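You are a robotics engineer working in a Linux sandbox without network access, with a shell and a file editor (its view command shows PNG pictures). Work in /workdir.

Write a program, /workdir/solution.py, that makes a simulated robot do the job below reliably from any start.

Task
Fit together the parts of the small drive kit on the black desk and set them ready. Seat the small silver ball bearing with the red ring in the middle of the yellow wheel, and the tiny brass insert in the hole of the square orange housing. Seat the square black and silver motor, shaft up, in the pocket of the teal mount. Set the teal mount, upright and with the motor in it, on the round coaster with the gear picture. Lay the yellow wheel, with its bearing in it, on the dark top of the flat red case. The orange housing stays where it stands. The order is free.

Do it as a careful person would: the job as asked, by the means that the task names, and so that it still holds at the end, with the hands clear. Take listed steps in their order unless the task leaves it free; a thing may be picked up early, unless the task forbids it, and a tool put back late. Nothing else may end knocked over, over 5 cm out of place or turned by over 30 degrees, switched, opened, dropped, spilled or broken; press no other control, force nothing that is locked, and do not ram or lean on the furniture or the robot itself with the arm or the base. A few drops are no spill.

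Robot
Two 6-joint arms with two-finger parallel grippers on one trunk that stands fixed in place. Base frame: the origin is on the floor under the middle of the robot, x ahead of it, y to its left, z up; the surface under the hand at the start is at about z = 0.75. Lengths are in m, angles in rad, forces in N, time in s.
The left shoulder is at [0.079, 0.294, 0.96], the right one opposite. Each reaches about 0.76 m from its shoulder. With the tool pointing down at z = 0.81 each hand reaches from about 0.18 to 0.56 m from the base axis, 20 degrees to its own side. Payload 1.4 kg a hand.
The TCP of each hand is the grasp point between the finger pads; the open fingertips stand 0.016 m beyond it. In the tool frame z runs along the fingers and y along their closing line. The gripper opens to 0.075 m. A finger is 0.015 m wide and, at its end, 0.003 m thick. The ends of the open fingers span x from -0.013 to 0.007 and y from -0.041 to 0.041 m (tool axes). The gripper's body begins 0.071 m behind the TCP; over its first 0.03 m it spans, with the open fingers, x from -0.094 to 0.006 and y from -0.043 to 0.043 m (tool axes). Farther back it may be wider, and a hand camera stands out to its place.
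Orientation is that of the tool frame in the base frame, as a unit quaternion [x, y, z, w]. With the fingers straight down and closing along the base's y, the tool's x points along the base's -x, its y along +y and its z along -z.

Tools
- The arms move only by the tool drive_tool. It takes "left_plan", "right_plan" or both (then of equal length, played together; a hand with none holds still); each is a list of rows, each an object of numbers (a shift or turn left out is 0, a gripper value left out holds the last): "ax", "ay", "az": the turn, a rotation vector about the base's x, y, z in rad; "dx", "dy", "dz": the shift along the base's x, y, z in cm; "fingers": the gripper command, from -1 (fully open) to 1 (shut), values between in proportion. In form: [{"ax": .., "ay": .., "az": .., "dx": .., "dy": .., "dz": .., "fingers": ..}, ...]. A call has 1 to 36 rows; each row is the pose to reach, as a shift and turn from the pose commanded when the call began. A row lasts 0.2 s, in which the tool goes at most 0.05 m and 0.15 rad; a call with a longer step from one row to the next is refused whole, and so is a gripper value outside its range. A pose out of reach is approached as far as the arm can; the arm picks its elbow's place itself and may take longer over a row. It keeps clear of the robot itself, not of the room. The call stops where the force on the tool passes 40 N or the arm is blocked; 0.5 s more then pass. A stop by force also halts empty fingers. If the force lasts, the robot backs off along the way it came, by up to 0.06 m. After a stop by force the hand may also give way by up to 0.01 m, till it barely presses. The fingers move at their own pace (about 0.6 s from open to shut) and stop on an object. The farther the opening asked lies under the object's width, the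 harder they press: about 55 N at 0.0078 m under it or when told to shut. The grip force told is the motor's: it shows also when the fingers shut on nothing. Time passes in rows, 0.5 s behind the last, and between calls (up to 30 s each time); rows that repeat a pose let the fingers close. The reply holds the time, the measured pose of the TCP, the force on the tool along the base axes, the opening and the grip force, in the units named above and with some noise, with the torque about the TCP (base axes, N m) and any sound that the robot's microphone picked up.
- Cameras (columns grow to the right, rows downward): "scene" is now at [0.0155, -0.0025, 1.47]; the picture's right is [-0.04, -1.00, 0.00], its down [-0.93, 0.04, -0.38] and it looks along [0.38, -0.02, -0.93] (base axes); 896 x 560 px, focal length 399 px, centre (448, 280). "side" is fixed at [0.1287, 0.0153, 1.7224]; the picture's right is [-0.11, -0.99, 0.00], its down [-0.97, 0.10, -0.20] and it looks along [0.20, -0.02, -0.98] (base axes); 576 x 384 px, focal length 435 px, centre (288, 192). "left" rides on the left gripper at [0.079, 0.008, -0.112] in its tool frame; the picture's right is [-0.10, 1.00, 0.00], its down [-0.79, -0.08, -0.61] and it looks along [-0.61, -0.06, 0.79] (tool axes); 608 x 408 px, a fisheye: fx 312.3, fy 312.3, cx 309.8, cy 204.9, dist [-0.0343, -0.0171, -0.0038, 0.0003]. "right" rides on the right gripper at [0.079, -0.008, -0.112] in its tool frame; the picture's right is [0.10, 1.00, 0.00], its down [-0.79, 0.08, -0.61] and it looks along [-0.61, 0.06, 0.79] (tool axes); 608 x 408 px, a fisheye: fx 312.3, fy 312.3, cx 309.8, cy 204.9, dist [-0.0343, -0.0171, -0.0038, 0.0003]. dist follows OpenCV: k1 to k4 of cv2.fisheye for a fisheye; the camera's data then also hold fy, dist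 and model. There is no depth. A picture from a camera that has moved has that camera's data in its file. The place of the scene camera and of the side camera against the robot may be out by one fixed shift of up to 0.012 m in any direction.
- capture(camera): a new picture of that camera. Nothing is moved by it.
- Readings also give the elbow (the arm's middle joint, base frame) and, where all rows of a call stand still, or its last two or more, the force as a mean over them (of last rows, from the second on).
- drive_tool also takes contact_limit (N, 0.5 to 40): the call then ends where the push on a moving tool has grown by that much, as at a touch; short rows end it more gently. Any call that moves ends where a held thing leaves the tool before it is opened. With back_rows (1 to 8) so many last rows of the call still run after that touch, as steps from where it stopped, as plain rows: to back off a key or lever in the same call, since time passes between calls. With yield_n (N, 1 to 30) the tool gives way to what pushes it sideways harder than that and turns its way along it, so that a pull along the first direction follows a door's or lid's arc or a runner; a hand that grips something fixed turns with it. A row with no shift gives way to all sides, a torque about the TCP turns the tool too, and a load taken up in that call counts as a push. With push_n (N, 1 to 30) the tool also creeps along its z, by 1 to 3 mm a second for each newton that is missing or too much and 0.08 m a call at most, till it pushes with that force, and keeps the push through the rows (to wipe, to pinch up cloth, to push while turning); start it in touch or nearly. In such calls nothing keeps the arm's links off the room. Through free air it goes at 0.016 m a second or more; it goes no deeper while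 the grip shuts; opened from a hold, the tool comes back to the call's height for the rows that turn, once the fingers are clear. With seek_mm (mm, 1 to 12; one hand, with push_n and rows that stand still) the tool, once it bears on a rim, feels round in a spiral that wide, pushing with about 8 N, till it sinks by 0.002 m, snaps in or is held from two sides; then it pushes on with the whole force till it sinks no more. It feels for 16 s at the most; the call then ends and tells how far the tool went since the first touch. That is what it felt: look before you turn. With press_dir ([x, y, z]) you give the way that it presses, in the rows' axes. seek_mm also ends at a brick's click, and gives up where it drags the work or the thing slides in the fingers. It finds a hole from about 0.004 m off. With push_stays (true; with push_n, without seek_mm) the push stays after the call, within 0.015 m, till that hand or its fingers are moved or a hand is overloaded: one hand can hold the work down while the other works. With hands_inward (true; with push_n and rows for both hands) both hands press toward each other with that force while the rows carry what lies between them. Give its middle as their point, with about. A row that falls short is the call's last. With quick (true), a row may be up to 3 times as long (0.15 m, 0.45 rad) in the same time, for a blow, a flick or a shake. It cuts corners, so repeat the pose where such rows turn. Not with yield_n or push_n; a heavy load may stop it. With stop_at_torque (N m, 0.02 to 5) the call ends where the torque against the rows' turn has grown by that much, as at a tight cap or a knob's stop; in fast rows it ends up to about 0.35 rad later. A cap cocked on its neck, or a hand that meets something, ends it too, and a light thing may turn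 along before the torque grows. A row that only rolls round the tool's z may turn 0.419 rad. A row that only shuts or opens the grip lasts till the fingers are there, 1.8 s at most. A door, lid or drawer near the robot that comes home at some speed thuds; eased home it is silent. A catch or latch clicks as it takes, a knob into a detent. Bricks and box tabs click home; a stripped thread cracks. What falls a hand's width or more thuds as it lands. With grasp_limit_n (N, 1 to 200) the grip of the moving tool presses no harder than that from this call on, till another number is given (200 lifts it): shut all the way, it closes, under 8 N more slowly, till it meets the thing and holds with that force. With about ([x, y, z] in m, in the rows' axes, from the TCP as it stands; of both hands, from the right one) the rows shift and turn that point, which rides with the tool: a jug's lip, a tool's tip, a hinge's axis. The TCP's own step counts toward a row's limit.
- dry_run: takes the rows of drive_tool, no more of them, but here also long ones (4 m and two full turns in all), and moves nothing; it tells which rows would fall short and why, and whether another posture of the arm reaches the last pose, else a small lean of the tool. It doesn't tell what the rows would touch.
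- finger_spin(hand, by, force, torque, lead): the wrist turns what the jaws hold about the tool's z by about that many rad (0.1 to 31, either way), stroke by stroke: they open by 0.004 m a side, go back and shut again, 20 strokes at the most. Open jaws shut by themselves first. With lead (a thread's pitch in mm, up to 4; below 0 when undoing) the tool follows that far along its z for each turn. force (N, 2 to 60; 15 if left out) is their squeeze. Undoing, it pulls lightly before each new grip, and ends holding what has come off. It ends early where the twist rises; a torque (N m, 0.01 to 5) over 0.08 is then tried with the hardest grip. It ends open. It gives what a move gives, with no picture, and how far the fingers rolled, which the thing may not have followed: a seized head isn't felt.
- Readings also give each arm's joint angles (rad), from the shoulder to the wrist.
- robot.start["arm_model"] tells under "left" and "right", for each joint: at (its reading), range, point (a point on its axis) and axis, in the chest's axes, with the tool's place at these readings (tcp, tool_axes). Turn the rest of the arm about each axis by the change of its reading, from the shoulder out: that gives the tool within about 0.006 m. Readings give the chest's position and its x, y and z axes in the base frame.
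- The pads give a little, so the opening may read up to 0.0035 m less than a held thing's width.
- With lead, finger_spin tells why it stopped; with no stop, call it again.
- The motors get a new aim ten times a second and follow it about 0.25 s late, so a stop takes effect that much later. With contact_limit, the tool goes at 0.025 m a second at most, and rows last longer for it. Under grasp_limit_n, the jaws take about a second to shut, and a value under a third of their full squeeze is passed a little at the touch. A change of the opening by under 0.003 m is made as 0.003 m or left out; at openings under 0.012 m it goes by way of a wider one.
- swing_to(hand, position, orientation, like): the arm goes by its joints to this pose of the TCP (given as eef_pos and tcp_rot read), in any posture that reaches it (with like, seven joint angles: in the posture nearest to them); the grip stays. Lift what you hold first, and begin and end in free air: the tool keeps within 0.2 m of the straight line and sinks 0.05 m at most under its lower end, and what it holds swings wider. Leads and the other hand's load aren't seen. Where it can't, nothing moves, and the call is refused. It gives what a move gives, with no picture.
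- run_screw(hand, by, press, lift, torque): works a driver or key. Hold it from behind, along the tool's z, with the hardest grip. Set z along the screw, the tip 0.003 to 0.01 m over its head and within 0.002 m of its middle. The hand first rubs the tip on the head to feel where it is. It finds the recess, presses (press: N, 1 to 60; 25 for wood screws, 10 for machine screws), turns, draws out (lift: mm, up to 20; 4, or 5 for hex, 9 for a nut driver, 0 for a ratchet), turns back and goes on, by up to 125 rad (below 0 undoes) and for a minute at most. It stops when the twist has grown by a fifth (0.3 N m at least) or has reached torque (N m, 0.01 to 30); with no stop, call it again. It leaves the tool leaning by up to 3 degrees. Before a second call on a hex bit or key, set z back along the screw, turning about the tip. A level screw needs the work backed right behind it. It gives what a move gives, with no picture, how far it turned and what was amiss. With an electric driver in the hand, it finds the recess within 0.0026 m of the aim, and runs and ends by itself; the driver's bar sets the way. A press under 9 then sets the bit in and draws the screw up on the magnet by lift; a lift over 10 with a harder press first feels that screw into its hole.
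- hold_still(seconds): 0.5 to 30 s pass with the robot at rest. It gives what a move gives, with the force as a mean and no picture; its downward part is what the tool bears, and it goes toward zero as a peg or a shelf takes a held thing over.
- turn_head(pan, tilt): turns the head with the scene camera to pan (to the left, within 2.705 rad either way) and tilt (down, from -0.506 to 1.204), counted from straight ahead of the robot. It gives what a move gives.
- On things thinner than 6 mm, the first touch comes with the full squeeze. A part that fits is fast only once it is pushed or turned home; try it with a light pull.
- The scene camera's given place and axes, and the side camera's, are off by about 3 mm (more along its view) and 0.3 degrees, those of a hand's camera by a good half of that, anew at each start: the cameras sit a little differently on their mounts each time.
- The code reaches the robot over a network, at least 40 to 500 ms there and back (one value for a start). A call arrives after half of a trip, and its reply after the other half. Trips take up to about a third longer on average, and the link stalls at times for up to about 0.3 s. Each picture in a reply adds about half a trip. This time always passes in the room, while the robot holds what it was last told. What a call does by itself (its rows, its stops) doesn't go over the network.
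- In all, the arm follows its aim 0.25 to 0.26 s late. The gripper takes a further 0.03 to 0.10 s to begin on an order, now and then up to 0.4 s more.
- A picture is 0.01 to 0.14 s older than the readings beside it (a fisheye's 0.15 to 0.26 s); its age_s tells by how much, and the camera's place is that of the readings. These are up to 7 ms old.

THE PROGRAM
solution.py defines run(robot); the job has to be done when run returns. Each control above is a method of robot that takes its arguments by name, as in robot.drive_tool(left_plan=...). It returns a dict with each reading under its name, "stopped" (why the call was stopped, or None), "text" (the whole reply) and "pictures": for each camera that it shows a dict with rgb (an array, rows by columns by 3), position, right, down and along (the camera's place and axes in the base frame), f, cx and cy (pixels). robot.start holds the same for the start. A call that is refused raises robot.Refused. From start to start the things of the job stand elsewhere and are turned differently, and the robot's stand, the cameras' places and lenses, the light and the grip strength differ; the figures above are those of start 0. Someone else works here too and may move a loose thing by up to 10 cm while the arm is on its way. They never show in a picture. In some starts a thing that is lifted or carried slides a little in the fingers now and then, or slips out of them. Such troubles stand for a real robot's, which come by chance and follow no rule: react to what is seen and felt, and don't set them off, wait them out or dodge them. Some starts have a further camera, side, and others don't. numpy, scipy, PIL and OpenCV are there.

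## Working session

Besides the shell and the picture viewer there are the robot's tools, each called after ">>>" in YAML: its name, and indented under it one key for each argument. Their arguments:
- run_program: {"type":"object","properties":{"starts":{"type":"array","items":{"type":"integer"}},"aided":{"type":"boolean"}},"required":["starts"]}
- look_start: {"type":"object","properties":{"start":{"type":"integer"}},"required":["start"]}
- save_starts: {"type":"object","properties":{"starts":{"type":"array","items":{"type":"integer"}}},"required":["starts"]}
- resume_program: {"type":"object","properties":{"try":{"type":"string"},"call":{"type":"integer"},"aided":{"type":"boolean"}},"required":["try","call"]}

Start 0 reads:
clock: 0.0
left_eef_pos: [0.3404, 0.1998, 0.9664]
left_tcp_rot: [0.0, 1.0, 0.002, 0.0]
left_wrist_force: [-1.1, 0.1, -0.6]
left_moment: [-0.01, 0.0, 0.04]
left_gripper_width: 0.075
left_grasp_force: 0.1
left_joint angles: [0.302, 0.26, 0.0, 1.585, 1.299, 1.574, 0.3]
left_elbow: [0.144, 0.2739, 1.2148]
right_eef_pos: [0.3164, -0.1034, 0.9669]
right_tcp_rot: [-0.001, 1.0, 0.004, 0.0]
right_wrist_force: [-0.5, 0.2, -0.6]
right_moment: [0.02, 0.01, 0.02]
right_gripper_width: 0.075
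right_grasp_force: 0.2
right_joint angles: [0.576, 0.33, 0.0, 1.491, 1.314, 1.564, 0.574]
right_elbow: [0.1489, -0.2421, 1.2102]
chest position: [0.0001, 0.0002, 0.96]
chest axes: [[1.0, 0.0, 0.0], [0.0, 1.0, 0.0], [0.0, 0.0, 1.0]]
head pan, tilt: [-0.04, 1.185]
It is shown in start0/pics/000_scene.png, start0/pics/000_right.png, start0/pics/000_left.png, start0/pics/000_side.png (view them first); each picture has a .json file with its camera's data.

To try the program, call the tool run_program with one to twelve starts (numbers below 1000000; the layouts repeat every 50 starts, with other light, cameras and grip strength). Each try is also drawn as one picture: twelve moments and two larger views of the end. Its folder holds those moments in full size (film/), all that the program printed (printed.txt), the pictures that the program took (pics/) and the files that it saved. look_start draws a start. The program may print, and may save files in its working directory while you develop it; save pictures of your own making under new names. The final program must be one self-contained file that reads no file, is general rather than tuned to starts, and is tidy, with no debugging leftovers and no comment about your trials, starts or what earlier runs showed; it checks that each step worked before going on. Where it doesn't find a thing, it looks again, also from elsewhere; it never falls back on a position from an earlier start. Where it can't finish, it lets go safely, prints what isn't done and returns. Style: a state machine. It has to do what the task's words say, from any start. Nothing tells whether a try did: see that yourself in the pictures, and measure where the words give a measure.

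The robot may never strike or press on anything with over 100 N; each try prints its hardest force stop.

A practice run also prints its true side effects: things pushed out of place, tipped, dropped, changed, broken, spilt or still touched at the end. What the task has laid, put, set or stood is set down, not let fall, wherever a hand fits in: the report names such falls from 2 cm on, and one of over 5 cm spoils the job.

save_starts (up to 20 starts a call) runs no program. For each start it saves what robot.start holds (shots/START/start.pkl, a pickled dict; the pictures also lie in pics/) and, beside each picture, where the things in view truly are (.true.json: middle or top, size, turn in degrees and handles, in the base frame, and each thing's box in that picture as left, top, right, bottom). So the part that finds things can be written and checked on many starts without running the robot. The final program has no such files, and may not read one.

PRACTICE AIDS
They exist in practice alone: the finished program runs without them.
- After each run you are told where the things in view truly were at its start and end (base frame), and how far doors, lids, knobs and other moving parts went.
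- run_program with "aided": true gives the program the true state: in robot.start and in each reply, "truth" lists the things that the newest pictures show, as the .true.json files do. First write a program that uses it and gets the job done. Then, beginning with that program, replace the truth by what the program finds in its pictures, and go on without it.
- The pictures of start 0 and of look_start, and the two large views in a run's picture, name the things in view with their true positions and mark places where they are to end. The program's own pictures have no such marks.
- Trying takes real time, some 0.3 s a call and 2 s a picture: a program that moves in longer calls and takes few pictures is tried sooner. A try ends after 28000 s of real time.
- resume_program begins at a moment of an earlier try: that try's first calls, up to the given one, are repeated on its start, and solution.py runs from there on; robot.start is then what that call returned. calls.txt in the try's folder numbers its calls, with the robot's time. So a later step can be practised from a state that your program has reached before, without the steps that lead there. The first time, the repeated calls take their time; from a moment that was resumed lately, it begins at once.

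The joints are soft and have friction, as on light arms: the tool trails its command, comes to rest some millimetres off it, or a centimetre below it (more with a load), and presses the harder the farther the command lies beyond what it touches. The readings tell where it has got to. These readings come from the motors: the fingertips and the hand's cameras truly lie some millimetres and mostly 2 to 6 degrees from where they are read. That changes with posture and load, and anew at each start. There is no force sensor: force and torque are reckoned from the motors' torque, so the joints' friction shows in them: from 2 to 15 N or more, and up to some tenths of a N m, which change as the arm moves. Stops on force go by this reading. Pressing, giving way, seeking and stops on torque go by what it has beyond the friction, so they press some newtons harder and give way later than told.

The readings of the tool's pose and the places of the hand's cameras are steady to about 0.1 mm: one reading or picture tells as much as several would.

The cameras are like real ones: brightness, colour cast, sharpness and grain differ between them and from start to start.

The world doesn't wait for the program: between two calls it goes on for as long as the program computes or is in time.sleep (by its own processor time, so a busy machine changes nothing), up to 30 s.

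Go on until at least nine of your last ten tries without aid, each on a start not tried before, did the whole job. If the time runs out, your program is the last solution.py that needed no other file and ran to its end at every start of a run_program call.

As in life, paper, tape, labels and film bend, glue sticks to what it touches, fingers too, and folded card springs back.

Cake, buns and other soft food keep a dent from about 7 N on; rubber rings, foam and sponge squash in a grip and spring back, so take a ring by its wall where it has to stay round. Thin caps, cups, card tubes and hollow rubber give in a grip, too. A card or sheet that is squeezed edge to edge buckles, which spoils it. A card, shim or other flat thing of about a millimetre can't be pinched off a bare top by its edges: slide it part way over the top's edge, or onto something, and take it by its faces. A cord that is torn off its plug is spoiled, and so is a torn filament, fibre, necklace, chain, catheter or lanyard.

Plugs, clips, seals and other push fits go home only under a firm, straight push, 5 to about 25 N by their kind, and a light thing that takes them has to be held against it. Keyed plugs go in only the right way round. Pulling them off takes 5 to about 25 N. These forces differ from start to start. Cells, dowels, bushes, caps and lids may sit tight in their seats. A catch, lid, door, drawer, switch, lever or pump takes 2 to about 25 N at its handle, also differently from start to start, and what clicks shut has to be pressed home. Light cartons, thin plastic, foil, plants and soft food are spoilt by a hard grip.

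```bash
cd /workdir; ls -laR . | head -60; cat start0/pics/*.json; nproc; free -g; python3 -c "import cv2, scipy, numpy, sys; print(cv2.__version__, scipy.__version__, numpy.__version__, sys.version)"; pip list 2>/dev/null
```

```text
.:
total 16
drwxr-xr-x  4 agent agent 4096 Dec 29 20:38 .
drwxr-xr-x 22 root  root  4096 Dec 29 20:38 ..
drwxr-xr-x  2 agent agent 4096 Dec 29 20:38 pics
drwxr-xr-x  3 agent agent 4096 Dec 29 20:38 start0

./pics:
total 8
drwxr-xr-x 2 agent agent 4096 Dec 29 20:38 .
drwxr-xr-x 4 agent agent 4096 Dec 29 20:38 ..

./start0:
total 12
drwxr-xr-x 3 agent agent 4096 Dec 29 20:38 .
drwxr-xr-x 4 agent agent 4096 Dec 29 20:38 ..
drwxr-xr-x 2 agent agent 4096 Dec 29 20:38 pics

./start0/pics:
total 1808
drwxr-xr-x 2 agent agent   4096 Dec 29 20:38 .
drwxr-xr-x 3 agent agent   4096 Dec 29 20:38 ..
-rw-r--r-- 1 agent agent    277 Jan  1  1970 000_left.json
-rw-r--r-- 1 agent agent 378875 Jan  1  1970 000_left.png
-rw-r--r-- 1 agent agent    275 Jan  1  1970 000_right.json
-rw-r--r-- 1 agent agent 355126 Jan  1  1970 000_right.png
-rw-r--r-- 1 agent agent    197 Jan  1  1970 000_scene.json
-rw-r--r-- 1 agent agent 721222 Jan  1  1970 000_scene.png
-rw-r--r-- 1 agent agent    197 Jan  1  1970 000_side.json
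-rw-r--r-- 1 agent agent 362215 Jan  1  1970 000_side.png
{"position": [0.2618, 0.2058, 1.0794], "right": [0.0989, 0.9951, 0.0031], "down": [0.7864, -0.0801, 0.6126], "along": [0.6098, -0.0582, -0.7903], "f": 312.3, "cx": 309.8, "cy": 204.9, "fy": 312.3, "dist": [-0.0343, -0.0171, -0.0038, 0.0003], "model": "fisheye", "age_s": 0.193}{"position": [0.2369, -0.1133, 1.0788], "right": [-0.0973, 0.9953, 0.0082], "down": [0.786, 0.0718, 0.614], "along": [0.6104, 0.0662, -0.7893], "f": 312.3, "cx": 309.8, "cy": 204.9, "fy": 312.3, "dist": [-0.0343, -0.0171, -0.0038, 0.0003], "model": "fisheye", "age_s": 0.209}{"position": [0.0155, -0.0025, 1.47], "right": [-0.0403, -0.9992, 0.0], "down": [-0.9255, 0.0373, -0.377], "along": [0.3767, -0.0152, -0.9262], "f": 398.7, "cx": 448.0, "cy": 280.0, "age_s": 0.026}{"position": [0.1287, 0.0153, 1.7224], "right": [-0.1065, -0.9943, 0.0], "down": [-0.9745, 0.1044, -0.1988], "along": [0.1977, -0.0212, -0.98], "f": 434.9, "cx": 288.0, "cy": 192.0, "age_s": 0.048}2
               total        used        free      shared  buff/cache   available
Mem:               3           0           3           0           0           3
Swap:              0           0           0
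4.12.0 1.16.1 2.3.5 3.13.15 (main, Aug  5 2026, 12:25:43) [GCC 15.3.0]
```

View /workdir/start0/pics/000_scene.png

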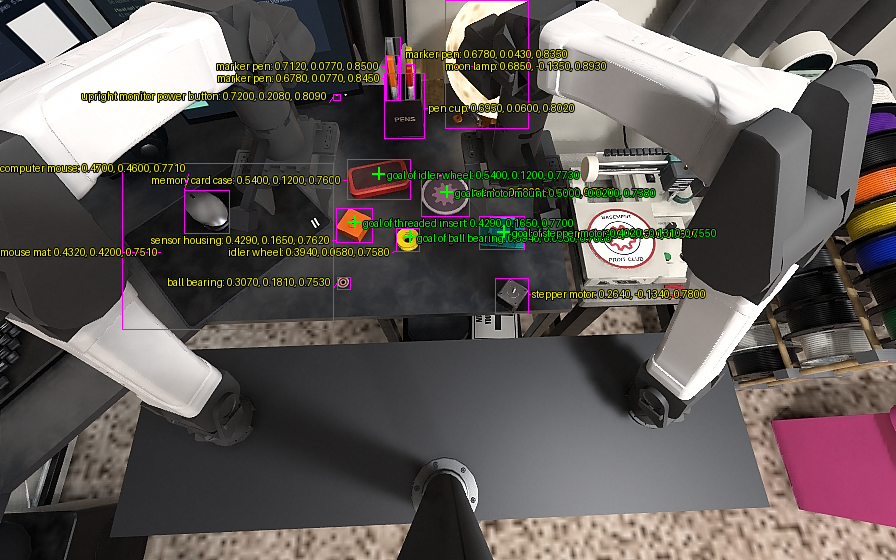

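View /workdir/start0/pics/000_right.png

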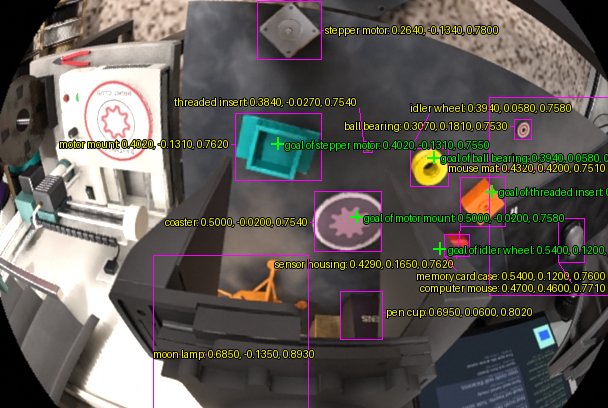

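View /workdir/start0/pics/000_left.png

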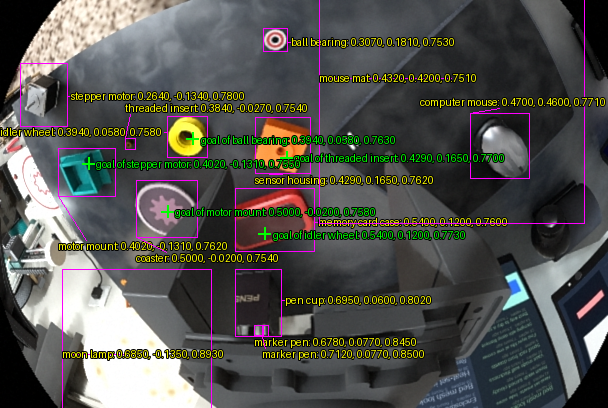

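View /workdir/start0/pics/000_side.png

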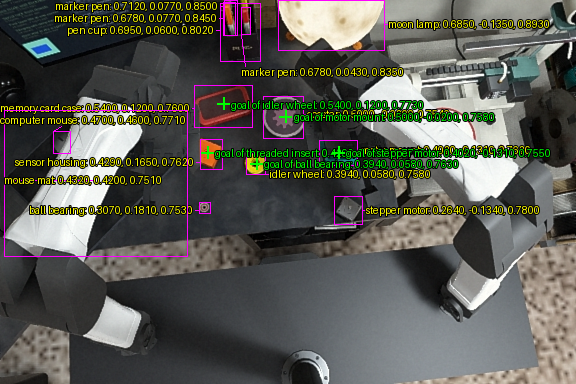

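>>> save_starts:
  starts: [0,1,2,3,4,5,6,7,8,9,10,11,12,13,14,15,16,17,18,19]

```text
shots/0: start.pkl, pics/000_scene.true.json, pics/000_right.true.json, pics/000_left.true.json, pics/000_side.true.json
shots/1: start.pkl, pics/000_scene.true.json, pics/000_right.true.json, pics/000_left.true.json, pics/000_side.true.json
shots/2: start.pkl, pics/000_scene.true.json, pics/000_right.true.json, pics/000_left.true.json, pics/000_side.true.json
shots/3: start.pkl, pics/000_scene.true.json, pics/000_right.true.json, pics/000_left.true.json, pics/000_side.true.json
shots/4: start.pkl, pics/000_scene.true.json, pics/000_right.true.json, pics/000_left.true.json, pics/000_side.true.json
shots/5: start.pkl, pics/000_scene.true.json, pics/000_right.true.json, pics/000_left.true.json, pics/000_side.true.json
shots/6: start.pkl, pics/000_scene.true.json, pics/000_right.true.json, pics/000_left.true.json, pics/000_side.true.json
shots/7: start.pkl, pics/000_scene.true.json, pics/000_right.true.json, pics/000_left.true.json, pics/000_side.true.json
shots/8: start.pkl, pics/000_scene.true.json, pics/000_right.true.json, pics/000_left.true.json, pics/000_side.true.json
shots/9: start.pkl, pics/000_scene.true.json, pics/000_right.true.json, pics/000_left.true.json, pics/000_side.true.json
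shots/10: start.pkl, pics/000_scene.true.json, pics/000_right.true.json, pics/000_left.true.json, pics/000_side.true.json
shots/11: start.pkl, pics/000_scene.true.json, pics/000_right.true.json, pics/000_left.true.json, pics/000_side.true.json
shots/12: start.pkl, pics/000_scene.true.json, pics/000_right.true.json, pics/000_left.true.json, pics/000_side.true.json
shots/13: start.pkl, pics/000_scene.true.json, pics/000_right.true.json, pics/000_left.true.json, pics/000_side.true.json
shots/14: start.pkl, pics/000_scene.true.json, pics/000_right.true.json, pics/000_left.true.json, pics/000_side.true.json
shots/15: start.pkl, pics/000_scene.true.json, pics/000_right.true.json, pics/000_left.true.json, pics/000_side.true.json
shots/16: start.pkl, pics/000_scene.true.json, pics/000_right.true.json, pics/000_left.true.json, pics/000_side.true.json
shots/17: start.pkl, pics/000_scene.true.json, pics/000_right.true.json, pics/000_left.true.json, pics/000_side.true.json
shots/18: start.pkl, pics/000_scene.true.json, pics/000_right.true.json, pics/000_left.true.json, pics/000_side.true.json
shots/19: start.pkl, pics/000_scene.true.json, pics/000_right.true.json, pics/000_left.true.json, pics/000_side.true.json
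```

```bash
cd /workdir; ls -R shots/0; python3 -c "
import pickle,json
s=pickle.load(open('shots/0/start.pkl','rb'))
for k,v in s.items():
    if k=='pictures':
        for c,p in v.items(): print(c,{a:(b if a!='rgb' else b.shape) for a,b in p.items()})
    else: print(k,repr(v))
"; cat shots/0/pics/000_scene.true.json; echo; cat shots/0/pics/000_left.true.json
```

```text
shots/0:
pics
start.pkl

shots/0/pics:
000_left.json
000_left.png
000_left.true.json
000_right.json
000_right.png
000_right.true.json
000_scene.json
000_scene.png
000_scene.true.json
000_side.json
000_side.png
000_side.true.json
stopped None
text 'clock: 0.0\nleft_eef_pos: [0.3404, 0.1998, 0.9664]\nleft_tcp_rot: [0.0, 1.0, 0.002, 0.0]\nleft_wrist_force: [-1.1, 0.1, -0.6]\nleft_moment: [-0.01, 0.0, 0.04]\nleft_gripper_width: 0.075\nleft_grasp_force: 0.1\nleft_joint angles: [0.302, 0.26, 0.0, 1.585, 1.299, 1.574, 0.3]\nleft_elbow: [0.144, 0.2739, 1.2148]\nright_eef_pos: [0.3164, -0.1034, 0.9669]\nright_tcp_rot: [-0.001, 1.0, 0.004, 0.0]\nright_wrist_force: [-0.5, 0.2, -0.6]\nright_moment: [0.02, 0.01, 0.02]\nright_gripper_width: 0.075\nright_grasp_force: 0.2\nright_joint angles: [0.576, 0.33, 0.0, 1.491, 1.314, 1.564, 0.574]\nright_elbow: [0.1489, -0.2421, 1.2102]\nchest position: [0.0001, 0.0002, 0.96]\nchest axes: [[1.0, 0.0, 0.0], [0.0, 1.0, 0.0], [0.0, 0.0, 1.0]]\nhead pan, tilt: [-0.04, 1.185]'
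clock 0.0
left_eef_pos [0.3404, 0.1998, 0.9664]
left_tcp_rot [0.0, 1.0, 0.002, 0.0]
left_wrist_force [-1.1, 0.1, -0.6]
left_moment [-0.01, 0.0, 0.04]
left_gripper_width 0.075
left_grasp_force 0.1
left_joint angles [0.302, 0.26, 0.0, 1.585, 1.299, 1.574, 0.3]
left_elbow [0.144, 0.2739, 1.2148]
right_eef_pos [0.3164, -0.1034, 0.9669]
right_tcp_rot [-0.001, 1.0, 0.004, 0.0]
right_wrist_force [-0.5, 0.2, -0.6]
right_moment [0.02, 0.01, 0.02]
right_gripper_width 0.075
right_grasp_force 0.2
right_joint angles [0.576, 0.33, 0.0, 1.491, 1.314, 1.564, 0.574]
right_elbow [0.1489, -0.2421, 1.2102]
chest position [0.0001, 0.0002, 0.96]
chest axes [[1.0, 0.0, 0.0], [0.0, 1.0, 0.0], [0.0, 0.0, 1.0]]
head pan, tilt [-0.04, 1.185]
scene {'position': array([ 0.0155, -0.0025,  1.47  ]), 'right': array([-0.0403, -0.9992,  0.    ]), 'down': array([-0.9255,  0.0373, -0.377 ]), 'along': array([ 0.3767, -0.0152, -0.9262]), 'f': 398.7, 'cx': 448.0, 'cy': 280.0, 'age_s': 0.026, 'rgb': (560, 896, 3)}
right {'position': array([ 0.2369, -0.1133,  1.0788]), 'right': array([-0.0973,  0.9953,  0.0082]), 'down': array([0.786 , 0.0718, 0.614 ]), 'along': array([ 0.6104,  0.0662, -0.7893]), 'f': 312.3, 'cx': 309.8, 'cy': 204.9, 'fy': 312.3, 'dist': array([-0.0343, -0.0171, -0.0038,  0.0003]), 'model': 'fisheye', 'age_s': 0.209, 'rgb': (408, 608, 3)}
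left {'position': array([0.2618, 0.2058, 1.0794]), 'right': array([0.0989, 0.9951, 0.0031]), 'down': array([ 0.7864, -0.0801,  0.6126]), 'along': array([ 0.6098, -0.0582, -0.7903]), 'f': 312.3, 'cx': 309.8, 'cy': 204.9, 'fy': 312.3, 'dist': array([-0.0343, -0.0171, -0.0038,  0.0003]), 'model': 'fisheye', 'age_s': 0.193, 'rgb': (408, 608, 3)}
side {'position': array([0.1287, 0.0153, 1.7224]), 'right': array([-0.1065, -0.9943,  0.    ]), 'down': array([-0.9745,  0.1044, -0.1988]), 'along': array([ 0.1977, -0.0212, -0.98  ]), 'f': 434.9, 'cx': 288.0, 'cy': 192.0, 'age_s': 0.048, 'rgb': (384, 576, 3)}
arm_model {'left': {'at': [0.30107, 0.25953, 0.0, 1.58528, 1.29783, 1.57429, 0.30089], 'range': [[-2.58309, 3.01942], [-1.53589, 2.05949], [0.0, 0.0], [0.03491, 3.05433], [-1.53589, 1.53589], [0.03491, 3.10669], [-2.05949, 2.05949]], 'point': [[0.06, 0.3, -0.0409], [0.0791, 0.294, 0.0], [0.0791, 0.294, 0.0], [0.1438, 0.274, 0.2552], [0.3845, 0.1992, 0.2467], [0.4222, 0.1875, 0.1726], [0.3845, 0.1994, 0.1374]], 'axis': [[0.0, 0.0, -1.0], [0.2965, 0.955, 0.0], [0.0, 0.0, 0.0], [0.2965, 0.955, 0.0], [0.2965, 0.955, 0.0], [0.955, -0.2965, -0.001], [-0.0001, -0.0036, 1.0]], 'slides': [False, False, False, False, False, False, False], 'tcp': [0.3405, 0.1999, 0.0064], 'tool_axes': [[-1.0, 0.0002, -0.0001], [0.0002, 1.0, 0.0036], [0.0001, 0.0036, -1.0]]}, 'right': {'at': [0.57613, 0.33022, 0.0, 1.49069, 1.31511, 1.56364, 0.57474], 'range': [[-2.58309, 3.01942], [-1.53589, 2.05949], [0.0, 0.0], [0.03491, 3.05433], [-1.53589, 1.53589], [0.03491, 3.10669], [-2.05949, 2.05949]], 'point': [[0.06, -0.3, -0.0409], [0.0768, -0.2891, 0.0], [0.0768, -0.2891, 0.0], [0.1485, -0.2425, 0.2497], [0.3601, -0.1051, 0.2472], [0.3935, -0.0833, 0.1735], [0.3605, -0.1045, 0.1379]], 'axis': [[0.0, 0.0, 1.0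], [-0.5448, 0.8386, 0.0], [0.0, 0.0, 0.0], [-0.5448, 0.8386, 0.0], [-0.5448, 0.8386, 0.0], [-0.8386, -0.5447, -0.0056], [0.0008, 0.0091, -1.0]], 'slides': [False, False, False, False, False, False, False], 'tcp': [0.3166, -0.1034, 0.0069], 'tool_axes': [[-1.0, -0.0014, -0.0008], [-0.0014, 1.0, 0.0091], [0.0008, 0.0091, -1.0]]}}
{"time_s": 0.0, "things": [{"name": "ball bearing", "centre": [0.307, 0.181, 0.753], "size": [0.022, 0.022, 0.007], "yaw": -134.0, "tilt": 0, "foot_top_z": [0.75, 0.757], "box": [337, 277, 350, 289]}, {"name": "idler wheel", "centre": [0.394, 0.058, 0.758], "size": [0.044, 0.044, 0.016], "yaw": -68.0, "tilt": 0, "foot_top_z": [0.75, 0.766], "box": [396, 228, 419, 251]}, {"name": "threaded insert", "centre": [0.384, -0.027, 0.754], "size": [0.009, 0.009, 0.009], "yaw": 162.0, "tilt": 0, "foot_top_z": [0.75, 0.759]}, {"name": "sensor housing", "centre": [0.429, 0.165, 0.762], "size": [0.05, 0.05, 0.024], "yaw": -29.0, "tilt": 0, "foot_top_z": [0.75, 0.773], "box": [336, 208, 372, 242]}, {"name": "stepper motor", "centre": [0.264, -0.134, 0.78], "size": [0.042, 0.042, 0.06], "yaw": -129.0, "tilt": 0, "foot_top_z": [0.75, 0.81], "box": [495, 278, 528, 313]}, {"name": "motor mount", "centre": [0.402, -0.131, 0.762], "size": [0.09, 0.056, 0.025], "yaw": -97.0, "tilt": 0, "foot_top_z": [0.75, 0.775], "box": [479, 216, 524, 249]}, {"name": "coaster", "centre": [0.5, -0.02, 0.754], "size": [0.1, 0.099, 0.008], "yaw": 0.0, "tilt": 0, "foot_top_z": [0.75, 0.758], "box": [421, 174, 469, 216]}, {"name": "memory card case", "centre": [0.54, 0.12, 0.76], "size": [0.125, 0.07, 0.02], "yaw": 102.0, "tilt": 0, "foot_top_z": [0.75, 0.77], "box": [347, 159, 410, 199]}, {"name": "mouse mat", "centre": [0.432, 0.42, 0.751], "size": [0.33, 0.27, 0.003], "yaw": -48.0, "tilt":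 0, "foot_top_z": [0.75, 0.753], "box": [122, 163, 333, 329]}, {"name": "computer mouse", "centre": [0.47, 0.46, 0.771], "size": [0.06, 0.107, 0.037], "yaw": -40.0, "tilt": 0, "foot_top_z": [0.753, 0.79], "box": [184, 190, 229, 233]}, {"name": "moon lamp", "centre": [0.685, -0.135, 0.893], "size": [0.216, 0.216, 0.286], "yaw": -60.0, "tilt": 0, "foot_top_z": [0.75, 1.036], "box": [445, 0, 528, 128]}, {"name": "marker pen", "centre": [0.678, 0.077, 0.845], "size": [0.013, 0.013, 0.185], "yaw": 0.0, "tilt": 0, "foot_top_z": [0.753, 0.938], "box": [386, 55, 398, 100]}, {"name": "marker pen", "centre": [0.678, 0.043, 0.835], "size": [0.013, 0.013, 0.165], "yaw": 0.0, "tilt": 0, "foot_top_z": [0.753, 0.918], "box": [405, 64, 414, 99]}, {"name": "marker pen", "centre": [0.712, 0.077, 0.85], "size": [0.013, 0.013, 0.195], "yaw": 0.0, "tilt": 0, "foot_top_z": [0.753, 0.948], "box": [385, 37, 400, 100]}, {"name": "upright monitor power button", "centre": [0.72, 0.208, 0.809], "handles": [[0.718, 0.208, 0.809]], "moves": "slides", "axis": [0.98, 0.21, 0.0], "now": -0.0, "shut_open": [0.0, 0.002], "box": [333, 94, 340, 100]}, {"name": "pen cup", "centre": [0.695, 0.06, 0.802], "size": [0.075, 0.075, 0.105], "yaw": 0.0, "tilt": 0, "foot_top_z": [0.75, 0.855], "box": [384, 73, 424, 138]}]}
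{"time_s": 0.0, "things": [{"name": "ball bearing", "centre": [0.307, 0.181, 0.753], "size": [0.022, 0.022, 0.007], "yaw": -134.0, "tilt": 0, "foot_top_z": [0.75, 0.757], "box": [263, 28, 287, 51]}, {"name": "idler wheel", "centre": [0.394, 0.058, 0.758], "size": [0.044, 0.044, 0.016], "yaw": -68.0, "tilt": 0, "foot_top_z": [0.75, 0.766], "box": [167, 116, 207, 157]}, {"name": "threaded insert", "centre": [0.384, -0.027, 0.754], "size": [0.009, 0.009, 0.009], "yaw": 162.0, "tilt": 0, "foot_top_z": [0.75, 0.759], "box": [125, 138, 135, 149]}, {"name": "sensor housing", "centre": [0.429, 0.165, 0.762], "size": [0.05, 0.05, 0.024], "yaw": -29.0, "tilt": 0, "foot_top_z": [0.75, 0.773], "box": [255, 117, 310, 173]}, {"name": "stepper motor", "centre": [0.264, -0.134, 0.78], "size": [0.042, 0.042, 0.06], "yaw": -129.0, "tilt": 0, "foot_top_z": [0.75, 0.81], "box": [20, 63, 67, 126]}, {"name": "motor mount", "centre": [0.402, -0.131, 0.762], "size": [0.09, 0.056, 0.025], "yaw": -97.0, "tilt": 0, "foot_top_z": [0.75, 0.775], "box": [58, 148, 115, 196]}, {"name": "coaster", "centre": [0.5, -0.02, 0.754], "size": [0.1, 0.099, 0.008], "yaw": 0.0, "tilt": 0, "foot_top_z": [0.75, 0.758], "box": [136, 180, 197, 237]}, {"name": "memory card case", "centre": [0.54, 0.12, 0.76], "size": [0.125, 0.07, 0.02], "yaw": 102.0, "tilt": 0, "foot_top_z": [0.75, 0.77], "box": [235, 188, 314, 251]}, {"name": "mouse mat", "centre": [0.432, 0.42, 0.751], "size": [0.33, 0.27, 0.003], "yaw": -48.0, "tilt": 0, "foot_top_z": [0.75, 0.753], "box": [319, -64, 584, 223]}, {"name": "computer mouse", "centre": [0.47, 0.46, 0.771], "size": [0.06, 0.107, 0.037], "yaw": -40.0, "tilt": 0, "foot_top_z": [0.753, 0.79], "box": [470, 113, 529, 178]}, {"name": "moon lamp", "centre": [0.685, -0.135, 0.893], "size": [0.216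, 0.216, 0.286], "yaw": -60.0, "tilt": 0, "foot_top_z": [0.75, 1.036], "box": [62, 269, 211, 445]}, {"name": "marker pen", "centre": [0.678, 0.077, 0.845], "size": [0.013, 0.013, 0.185], "yaw": 0.0, "tilt": 0, "foot_top_z": [0.753, 0.938], "box": [254, 325, 263, 335]}, {"name": "marker pen", "centre": [0.678, 0.043, 0.835], "size": [0.013, 0.013, 0.165], "yaw": 0.0, "tilt": 0, "foot_top_z": [0.753, 0.918]}, {"name": "marker pen", "centre": [0.712, 0.077, 0.85], "size": [0.013, 0.013, 0.195], "yaw": 0.0, "tilt": 0, "foot_top_z": [0.753, 0.948], "box": [262, 325, 268, 336]}, {"name": "upright monitor power button", "centre": [0.72, 0.208, 0.809], "handles": [[0.718, 0.208, 0.809]], "moves": "slides", "axis": [0.98, 0.21, 0.0], "now": -0.0, "shut_open": [0.0, 0.002]}, {"name": "pen cup", "centre": [0.695, 0.06, 0.802], "size": [0.075, 0.075, 0.105], "yaw": 0.0, "tilt": 0, "foot_top_z": [0.75, 0.855], "box": [235, 269, 281, 336]}]}
```

>>> save_starts:
  starts: [20,21,22,23,24,25,26,27,28,29,30,31,32,33,34,35,36,37,38,39]

```text
shots/20: start.pkl, pics/000_scene.true.json, pics/000_right.true.json, pics/000_left.true.json, pics/000_side.true.json
shots/21: start.pkl, pics/000_scene.true.json, pics/000_right.true.json, pics/000_left.true.json, pics/000_side.true.json
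shots/22: start.pkl, pics/000_scene.true.json, pics/000_right.true.json, pics/000_left.true.json, pics/000_side.true.json
shots/23: start.pkl, pics/000_scene.true.json, pics/000_right.true.json, pics/000_left.true.json, pics/000_side.true.json
shots/24: start.pkl, pics/000_scene.true.json, pics/000_right.true.json, pics/000_left.true.json, pics/000_side.true.json
shots/25: start.pkl, pics/000_scene.true.json, pics/000_right.true.json, pics/000_left.true.json, pics/000_side.true.json
shots/26: start.pkl, pics/000_scene.true.json, pics/000_right.true.json, pics/000_left.true.json, pics/000_side.true.json
shots/27: start.pkl, pics/000_scene.true.json, pics/000_right.true.json, pics/000_left.true.json, pics/000_side.true.json
shots/28: start.pkl, pics/000_scene.true.json, pics/000_right.true.json, pics/000_left.true.json, pics/000_side.true.json
shots/29: start.pkl, pics/000_scene.true.json, pics/000_right.true.json, pics/000_left.true.json, pics/000_side.true.json
shots/30: start.pkl, pics/000_scene.true.json, pics/000_right.true.json, pics/000_left.true.json, pics/000_side.true.json
shots/31: start.pkl, pics/000_scene.true.json, pics/000_right.true.json, pics/000_left.true.json, pics/000_side.true.json
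shots/32: start.pkl, pics/000_scene.true.json, pics/000_right.true.json, pics/000_left.true.json, pics/000_side.true.json
shots/33: start.pkl, pics/000_scene.true.json, pics/000_right.true.json, pics/000_left.true.json, pics/000_side.true.json
shots/34: start.pkl, pics/000_scene.true.json, pics/000_right.true.json, pics/000_left.true.json, pics/000_side.true.json
shots/35: start.pkl, pics/000_scene.true.json, pics/000_right.true.json, pics/000_left.true.json, pics/000_side.true.json
shots/36: start.pkl, pics/000_scene.true.json, pics/000_right.true.json, pics/000_left.true.json, pics/000_side.true.json
shots/37: start.pkl, pics/000_scene.true.json, pics/000_right.true.json, pics/000_left.true.json, pics/000_side.true.json
shots/38: start.pkl, pics/000_scene.true.json, pics/000_right.true.json, pics/000_left.true.json, pics/000_side.true.json
shots/39: start.pkl, pics/000_scene.true.json, pics/000_right.true.json, pics/000_left.true.json, pics/000_side.true.json
```

```bash
cd /workdir; cat > tr.py <<'E'
import json,glob,pickle,numpy as np
def truth(i):
    d={}
    for f in glob.glob(f'shots/{i}/pics/*.true.json'):
        for t in json.load(open(f))['things']:
            d.setdefault(t['name'],t)
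    return d
def start(i): return pickle.load(open(f'shots/{i}/start.pkl','rb'))
E
python3 -c "
from tr import *
N=['ball bearing','idler wheel','threaded insert','sensor housing','stepper motor','motor mount','coaster','memory card case']
for i in range(40):
    d=truth(i); s=start(i)
    print(i,' | '.join('%.3f %6.3f %4d'%(d[n]['centre'][0],d[n]['centre'][1],d[n]['yaw']) if n in d else 'none' for n in N), d['coaster']['foot_top_z'][0])
for n in N+['pen cup','moon lamp','computer mouse','mouse mat']:
    a=np.array([truth(i)[n]['centre'] for i in range(40) if n in truth(i)]);b=np.array([truth(i)[n]['size'] for i in range(40) if n in truth(i)])
    print(n,len(a),a.min(0),a.max(0),b.min(0),b.max(0), set(truth(i)[n]['tilt'] for i in range(40) if n in truth(i)))
for i in range(40):
    s=start(i); print(i,s['left_eef_pos'],s['right_eef_pos'],s['head pan, tilt'],s['chest position'],'side' in s['pictures'], s['pictures']['scene']['f'], s['pictures']['left']['f'], s['pictures']['left']['rgb'].shape, s['pictures']['scene']['rgb'].shape)
print(set(n for i in range(40) for n in truth(i)))
"
```

```text
0 0.307  0.181 -134 | 0.394  0.058  -68 | 0.384 -0.027  162 | 0.429  0.165  -29 | 0.264 -0.134 -129 | 0.402 -0.131  -97 | 0.500 -0.020    0 | 0.540  0.120  102 0.75
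1 0.381  0.158 -143 | 0.341  0.227 -157 | none | 0.439  0.089  -99 | 0.514 -0.122   21 | 0.327 -0.011  -33 | 0.504 -0.025  100 | 0.572  0.115    3 0.75
2 0.513  0.125   58 | 0.366  0.089   97 | none | 0.506 -0.099  -98 | 0.493 -0.178 -122 | 0.465  0.014   92 | 0.600 -0.070    0 | 0.637  0.087 -179 0.75
3 0.398  0.228 -125 | 0.265  0.120 -179 | 0.412  0.072  157 | 0.344  0.120   73 | 0.348 -0.175  -79 | 0.304 -0.016  172 | 0.450 -0.041   68 | 0.539  0.186 -170 0.75
4 0.455  0.153   84 | 0.383  0.109  103 | 0.420  0.170  179 | 0.495  0.008 -136 | 0.506 -0.074   91 | 0.378  0.013   70 | 0.600 -0.020    0 | 0.630  0.106 -149 0.75
5 0.488  0.166  -82 | 0.416  0.115   45 | 0.506  0.123   58 | 0.496 -0.041   -7 | 0.365 -0.163 -171 | 0.399 -0.011  176 | 0.600 -0.020    0 | 0.621  0.128   73 0.75
6 0.429  0.172  110 | 0.295  0.176 -106 | 0.370  0.093   73 | 0.293  0.075 -137 | 0.282 -0.188  147 | 0.289 -0.078 -101 | 0.420 -0.056   54 | 0.535  0.133   51 0.75
7 0.440  0.181 -153 | 0.266  0.220  145 | none | 0.284  0.130 -113 | 0.406 -0.130    6 | 0.294 -0.103 -101 | 0.437  0.023  -92 | 0.539  0.162  166 0.75
8 0.385  0.139  179 | 0.352  0.219  -87 | 0.376  0.172 -120 | 0.322  0.095   54 | 0.360 -0.148  -73 | 0.375 -0.001 -148 | 0.500  0.030    0 | 0.539  0.171 -172 0.75
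9 0.414  0.175  -73 | 0.269  0.083    0 | 0.381  0.135  110 | 0.383  0.084   85 | 0.365 -0.211   46 | 0.327 -0.088  -47 | 0.464 -0.082  171 | 0.517  0.152   11 0.75
10 0.439  0.159  109 | 0.333  0.166   49 | 0.440  0.010  -68 | 0.447  0.094  -85 | 0.446 -0.138 -125 | 0.335 -0.047  -59 | 0.517 -0.028  -85 | 0.579  0.110 -164 0.75
11 0.541  0.202  -95 | 0.460  0.221   25 | none | 0.376  0.121   85 | 0.373 -0.145   69 | 0.410 -0.026  -16 | 0.542 -0.071  -63 | 0.635  0.159  -78 0.75
12 0.452 -0.093    7 | 0.355  0.058  167 | 0.440  0.080 -152 | 0.408 -0.025   27 | 0.362 -0.116   92 | 0.443 -0.178   81 | 0.550 -0.120    0 | 0.556  0.028  156 0.75
13 0.325  0.197   15 | 0.370  0.127  138 | 0.451  0.170  180 | 0.275  0.125  -27 | 0.272 -0.175  122 | 0.274  0.009  115 | 0.433  0.011   58 | 0.537  0.193  172 0.75
14 0.463  0.175 -147 | 0.333  0.028  -41 | 0.383  0.120   54 | 0.316  0.143  -87 | 0.342 -0.172  -84 | 0.435 -0.073   23 | 0.550 -0.020    0 | 0.594  0.134   59 0.75
15 0.486  0.020 -160 | 0.405  0.080 -109 | 0.508  0.131   22 | 0.392 -0.014   73 | 0.485 -0.089 -154 | 0.474 -0.216   65 | 0.600 -0.070    0 | 0.643  0.081   -8 0.75
16 0.376  0.058  -18 | 0.317  0.154 -176 | 0.387  0.185   -8 | 0.299  0.058 -114 | 0.260 -0.186  118 | 0.353 -0.043   52 | 0.500 -0.020    0 | 0.544  0.143 -154 0.75
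17 0.387  0.235 -123 | 0.323  0.187    9 | 0.371  0.186  -73 | 0.304  0.093  -78 | 0.363 -0.163 -161 | 0.286 -0.003  -40 | 0.450 -0.008  104 | 0.529  0.184  146 0.75
18 0.535  0.143  -76 | 0.449  0.169  -72 | none | 0.413  0.083 -121 | 0.484 -0.177  -24 | 0.395 -0.020  177 | 0.521 -0.027 -109 | 0.630  0.120    0 0.75
19 0.518  0.058  -34 | 0.382  0.120 -172 | 0.457 -0.024  -48 | 0.375  0.004   26 | 0.499 -0.111  154 | 0.391 -0.167   83 | 0.600 -0.070    0 | 0.644  0.077  -86 0.75
20 0.557  0.108  -84 | 0.442  0.203  -83 | 0.486  0.045  165 | 0.367  0.126 -166 | 0.486 -0.068   50 | 0.387 -0.046  126 | 0.600  0.030    0 | 0.570  0.197  177 0.75
21 0.571  0.138  -71 | 0.366  0.090   42 | 0.430  0.137  128 | 0.420 -0.007   70 | 0.460 -0.106 -155 | 0.328 -0.084 -109 | 0.550 -0.070    0 | 0.573  0.061 -167 0.75
22 0.520 -0.008  -59 | 0.487  0.106 -175 | 0.488  0.044  -89 | 0.399  0.047   95 | 0.398 -0.227   54 | 0.378 -0.113   73 | 0.600 -0.070    0 | 0.620  0.058 -168 0.75
23 0.441  0.108  158 | 0.345  0.112  -30 | 0.470  0.050   49 | 0.345  0.023  170 | 0.398 -0.151  -78 | 0.373 -0.071  160 | 0.550 -0.070    0 | 0.568  0.061  138 0.75
24 0.476  0.062  163 | 0.417  0.094 -126 | 0.429 -0.045  103 | 0.371  0.000  -29 | 0.385 -0.270  -49 | 0.446 -0.118 -154 | 0.570 -0.051   93 | 0.621  0.082  -20 0.75
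25 0.498  0.220   28 | 0.385  0.170 -130 | 0.480  0.131  143 | 0.439  0.029  133 | 0.422 -0.127  -50 | 0.339 -0.034 -170 | 0.550  0.030    0 | 0.593  0.176  127 0.75
26 0.517  0.182    4 | 0.397  0.179 -172 | none | 0.389  0.093 -118 | 0.513 -0.051 -169 | 0.398 -0.056  -60 | 0.600 -0.020    0 | 0.618  0.101  167 0.75
27 0.559  0.063   78 | 0.458  0.148   17 | 0.509  0.038   36 | 0.441  0.072   25 | 0.400 -0.179   62 | 0.433 -0.062  141 | 0.562 -0.060   75 | 0.624  0.132  -95 0.75
28 0.538  0.123  105 | 0.361  0.157   28 | none | 0.462  0.074  -63 | 0.499 -0.113   -1 | 0.390 -0.088  163 | 0.600 -0.020    0 | 0.626  0.126   69 0.75
29 0.455  0.105   86 | 0.313  0.171  132 | 0.450  0.042   89 | 0.393  0.090 -142 | 0.374 -0.193   67 | 0.345 -0.040  134 | 0.474 -0.074  -77 | 0.580  0.108  112 0.75
30 0.406  0.131 -146 | 0.279  0.108   12 | 0.384  0.018 -154 | 0.294  0.032  -62 | 0.370 -0.265   92 | 0.313 -0.150 -148 | 0.446 -0.111 -160 | 0.544  0.064  106 0.75
31 0.440  0.103 -160 | 0.417  0.163  149 | 0.475  0.173  -50 | 0.336  0.069   63 | 0.479 -0.223  136 | 0.369 -0.126  106 | 0.494 -0.092   15 | 0.591  0.124   -6 0.75
32 0.427  0.102 -175 | 0.407  0.152   -3 | 0.470  0.034 -104 | 0.330  0.159  148 | 0.335 -0.136  -63 | 0.368 -0.024   -5 | 0.550 -0.020    0 | 0.592  0.134   19 0.75
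33 0.402  0.119  100 | 0.286  0.154  136 | none | 0.267  0.074   38 | 0.448 -0.139  -79 | 0.345 -0.149  154 | 0.412 -0.029   88 | 0.502  0.131   84 0.75
34 0.363  0.071  107 | 0.272  0.123  -37 | 0.428 -0.008  171 | 0.315  0.002  -86 | 0.289 -0.261  174 | 0.283 -0.153   68 | 0.425 -0.143   -5 | 0.546  0.053   -6 0.75
35 0.481  0.184 -111 | 0.372  0.164  121 | 0.447  0.154    8 | 0.419  0.065  -17 | 0.393 -0.186 -129 | 0.410 -0.080   17 | 0.550 -0.020    0 | 0.590  0.114   83 0.75
36 0.423  0.132  174 | 0.281  0.193 -103 | none | 0.284  0.114  162 | 0.450 -0.177  123 | 0.295  0.008 -152 | 0.421  0.037 -104 | 0.515  0.179   -6 0.75
37 0.513 -0.021    0 | 0.403  0.102   21 | none | 0.432  0.002   22 | 0.503 -0.092 -115 | 0.397 -0.103 -124 | 0.600 -0.070    0 | 0.635  0.060  -82 0.75
38 0.490  0.056   19 | 0.426  0.128    0 | none | 0.408  0.000  -12 | 0.574 -0.170 -102 | 0.482 -0.212 -118 | 0.600 -0.070    0 | 0.624  0.086   84 0.75
39 0.440  0.106 -165 | 0.263  0.154    9 | 0.507  0.173  -69 | 0.353  0.128  -27 | 0.318 -0.169  136 | 0.308 -0.056 -132 | 0.454 -0.070  -25 | 0.547  0.101 -177 0.75
ball bearing 40 [ 0.307 -0.093  0.753] [0.571 0.235 0.753] [0.022 0.022 0.007] [0.022 0.022 0.007] {0}
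idler wheel 40 [0.263 0.028 0.758] [0.487 0.227 0.758] [0.044 0.044 0.016] [0.044 0.044 0.016] {0}
threaded insert 29 [ 0.37  -0.045  0.754] [0.509 0.186 0.754] [0.009 0.009 0.009] [0.009 0.009 0.009] {0}
sensor housing 40 [ 0.267 -0.099  0.762] [0.506 0.165 0.762] [0.05  0.05  0.024] [0.05  0.05  0.024] {0}
stepper motor 40 [ 0.26 -0.27  0.78] [ 0.574 -0.051  0.78 ] [0.042 0.042 0.06 ] [0.042 0.042 0.06 ] {0}
motor mount 40 [ 0.274 -0.216  0.762] [0.482 0.014 0.762] [0.09  0.056 0.025] [0.09  0.056 0.025] {0}
coaster 40 [ 0.412 -0.143  0.754] [0.6   0.037 0.754] [0.1   0.099 0.008] [0.1   0.099 0.008] {0}
memory card case 40 [0.502 0.028 0.76 ] [0.644 0.197 0.76 ] [0.125 0.07  0.02 ] [0.125 0.07  0.02 ] {0}
pen cup 11 [0.695 0.01  0.802] [0.745 0.11  0.802] [0.075 0.075 0.105] [0.075 0.075 0.105] {0}
moon lamp 21 [ 0.685 -0.235  0.893] [ 0.735 -0.085  0.893] [0.216 0.216 0.286] [0.216 0.216 0.286] {0}
computer mouse 34 [0.47  0.41  0.771] [0.57  0.51  0.771] [0.06  0.107 0.037] [0.06  0.107 0.037] {0}
mouse mat 37 [0.432 0.32  0.751] [0.532 0.47  0.751] [0.33  0.27  0.003] [0.33  0.27  0.003] {0}
0 [0.3404, 0.1998, 0.9664] [0.3164, -0.1034, 0.9669] [-0.04, 1.185] [0.0001, 0.0002, 0.96] True 398.7 312.3 (408, 608, 3) (560, 896, 3)
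1 [0.2867, 0.1724, 1.0214] [0.2627, -0.0698, 0.966] [0.443, 0.965] [0.0001, -0.0, 0.9599] True 364.6 312.3 (408, 608, 3) (560, 896, 3)
2 [0.2615, 0.4652, 0.9641] [0.3148, -0.107, 0.9667] [-0.03, 1.038] [-0.0003, -0.0001, 0.96] True 358.6 312.3 (408, 608, 3) (560, 896, 3)
3 [0.282, 0.1779, 0.997] [0.2615, -0.0734, 1.0038] [-0.127, 1.066] [0.0002, -0.0001, 0.9601] True 432.3 312.3 (408, 608, 3) (560, 896, 3)
4 [0.3189, 0.2329, 1.0214] [0.2664, -0.0608, 0.9985] [0.066, 0.976] [0.0, 0.0001, 0.96] True 350.0 312.3 (408, 608, 3) (560, 896, 3)
5 [0.33, 0.2119, 0.9662] [0.2653, -0.0652, 0.9663] [0.094, 0.866] [0.0001, 0.0001, 0.9599] True 427.2 312.3 (408, 608, 3) (560, 896, 3)
6 [0.35, 0.1859, 0.9666] [0.2582, -0.0903, 1.0214] [-0.204, 1.201] [0.0, -0.0002, 0.9599] True 374.3 312.3 (408, 608, 3) (560, 896, 3)
7 [0.3324, 0.2585, 0.9666] [0.2594, -0.0842, 0.9931] [0.166, 0.993] [-0.0, 0.0, 0.9601] True 379.9 312.3 (408, 608, 3) (560, 896, 3)
8 [0.3299, 0.219, 0.9906] [0.2723, -0.0236, 0.9663] [-0.23, 1.018] [-0.0, -0.0, 0.9599] True 387.8 312.3 (408, 608, 3) (560, 896, 3)
9 [0.3472, 0.189, 0.9669] [0.3208, -0.0896, 0.9667] [-0.3, 1.201] [-0.0002, -0.0001, 0.96] True 347.8 312.3 (408, 608, 3) (560, 896, 3)
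10 [0.3406, 0.199, 0.9667] [0.3207, -0.0899, 0.9666] [0.471, 0.955] [-0.0001, 0.0001, 0.9601] True 363.3 312.3 (408, 608, 3) (560, 896, 3)
11 [0.3239, 0.2232, 0.966] [0.2665, -0.0591, 0.9667] [0.33, 0.916] [-0.0, 0.0, 0.9602] True 418.2 312.3 (408, 608, 3) (560, 896, 3)
12 [0.2631, 0.0739, 0.9934] [0.3376, -0.2021, 0.9662] [-0.099, 1.087] [0.0002, -0.0001, 0.96] True 406.1 312.3 (408, 608, 3) (560, 896, 3)
13 [0.2973, 0.2611, 1.0013] [0.2683, -0.0512, 0.9674] [-0.346, 1.201] [-0.0, 0.0, 0.9599] True 403.0 312.3 (408, 608, 3) (560, 896, 3)
14 [0.2507, 0.4767, 0.9647] [0.3183, -0.0978, 0.9669] [-0.058, 0.897] [-0.0, -0.0, 0.96] True 363.4 312.3 (408, 608, 3) (560, 896, 3)
15 [0.3118, 0.1177, 0.9671] [0.2555, -0.0982, 1.026] [-0.01, 0.965] [-0.0001, 0.0001, 0.9599] True 353.2 312.3 (408, 608, 3) (560, 896, 3)
16 [0.3366, 0.2082, 0.9661] [0.3144, -0.1076, 0.9667] [-0.302, 1.051] [-0.0001, 0.0001, 0.96] True 359.6 312.3 (408, 608, 3) (560, 896, 3)
17 [0.3209, 0.2292, 0.966] [0.2671, -0.0507, 0.9664] [0.363, 1.14] [0.0001, 0.0001, 0.9599] True 435.9 312.3 (408, 608, 3) (560, 896, 3)
18 [0.2983, 0.1495, 1.0007] [0.267, -0.0597, 0.9668] [0.264, 1.154] [-0.0001, -0.0, 0.9599] True 361.3 312.3 (408, 608, 3) (560, 896, 3)
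19 [0.2661, 0.455, 0.9649] [0.3491, -0.183, 0.9666] [0.316, 1.145] [-0.0, -0.0, 0.9601] True 429.9 312.3 (408, 608, 3) (560, 896, 3)
20 [0.3222, 0.229, 0.9664] [0.3202, -0.0941, 0.9668] [0.148, 0.927] [-0.0, -0.0, 0.9598] True 397.3 312.3 (408, 608, 3) (560, 896, 3)
21 [0.256, 0.4707, 0.9653] [0.3107, -0.1196, 0.9668] [0.19, 1.033] [-0.0003, 0.0001, 0.9602] True 411.4 312.3 (408, 608, 3) (560, 896, 3)
22 [0.3026, 0.1446, 0.9668] [0.311, -0.1306, 0.9701] [-0.478, 1.141] [0.0001, -0.0, 0.96] True 427.8 312.3 (408, 608, 3) (560, 896, 3)
23 [0.3044, 0.139, 0.9666] [0.3148, -0.1154, 0.9671] [0.237, 1.168] [-0.0001, -0.0, 0.9598] True 393.5 312.3 (408, 608, 3) (560, 896, 3)
24 [0.2513, 0.1028, 1.0217] [0.3104, -0.1193, 0.9666] [-0.037, 1.059] [0.0001, -0.0002, 0.9603] True 384.0 312.3 (408, 608, 3) (560, 896, 3)
25 [0.3287, 0.2206, 0.9664] [0.3224, -0.0893, 0.9669] [0.422, 1.072] [0.0001, 0.0001, 0.96] True 375.5 312.3 (408, 608, 3) (560, 896, 3)
26 [0.2388, 0.4882, 0.965] [0.3179, -0.0982, 0.9667] [0.257, 0.941] [-0.0002, -0.0, 0.9599] True 363.9 312.3 (408, 608, 3) (560, 896, 3)
27 [0.311, 0.1241, 0.9666] [0.3234, -0.0879, 0.9669] [-0.075, 1.068] [0.0001, 0.0003, 0.96] True 390.7 312.3 (408, 608, 3) (560, 896, 3)
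28 [0.2481, 0.4752, 1.0215] [0.2656, -0.0665, 0.9662] [0.445, 1.147] [-0.0002, -0.0001, 0.96] True 342.9 312.3 (408, 608, 3) (560, 896, 3)
29 [0.3508, 0.1819, 0.9669] [0.3132, -0.1061, 0.9665] [0.115, 1.026] [-0.0, -0.0002, 0.96] True 359.6 312.3 (408, 608, 3) (560, 896, 3)
30 [0.312, 0.1226, 0.9663] [0.2964, -0.1536, 0.9881] [-0.115, 1.201] [-0.0001, -0.0001, 0.96] True 368.9 312.3 (408, 608, 3) (560, 896, 3)
31 [0.2527, 0.4709, 1.0121] [0.3222, -0.0877, 0.9663] [0.049, 1.084] [0.0001, 0.0002, 0.9601] True 373.3 312.3 (408, 608, 3) (560, 896, 3)
32 [0.3547, 0.2428, 0.9661] [0.3108, -0.1164, 0.9662] [-0.042, 1.035] [0.0002, -0.0001, 0.9599] True 423.7 312.3 (408, 608, 3) (560, 896, 3)
33 [0.3022, 0.1409, 0.9664] [0.3094, -0.1223, 0.9666] [0.391, 0.976] [0.0, -0.0002, 0.9601] True 366.3 312.3 (408, 608, 3) (560, 896, 3)
34 [0.3172, 0.1002, 0.967] [0.2856, -0.1686, 1.0084] [-0.504, 1.201] [0.0001, 0.0, 0.96] True 354.3 312.3 (408, 608, 3) (560, 896, 3)
35 [0.2436, 0.4837, 0.9643] [0.323, -0.0878, 0.9667] [-0.332, 0.925] [0.0, 0.0001, 0.9601] True 392.1 312.3 (408, 608, 3) (560, 896, 3)
36 [0.2983, 0.2559, 0.9652] [0.2696, -0.0456, 0.9672] [-0.276, 1.166] [0.0001, -0.0002, 0.9598] True 360.5 312.3 (408, 608, 3) (560, 896, 3)
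37 [0.2566, 0.0889, 0.9976] [0.2541, -0.0964, 1.01] [-0.422, 1.058] [0.0001, -0.0, 0.9599] True 374.6 312.3 (408, 608, 3) (560, 896, 3)
38 [0.2717, 0.4502, 1.0058] [0.3487, -0.1834, 0.9665] [0.152, 0.97] [0.0001, -0.0, 0.96] True 415.2 312.3 (408, 608, 3) (560, 896, 3)
39 [0.343, 0.193, 0.9663] [0.3125, -0.1144, 0.9693] [-0.436, 1.0] [0.0, -0.0001, 0.9601] True 370.3 312.3 (408, 608, 3) (560, 896, 3)
{'keyboard escape key', 'moon lamp', 'computer mouse', 'keyboard', 'stepper motor', 'idler wheel', 'ball bearing', 'keyboard enter key', 'upright monitor power button', 'moon lamp power button', 'threaded insert', 'pen cup', 'wide monitor power button', 'keyboard shift key', 'sensor housing', 'mouse mat', 'keyboard space key', 'coaster', 'motor mount', 'marker pen', 'memory card case'}
```

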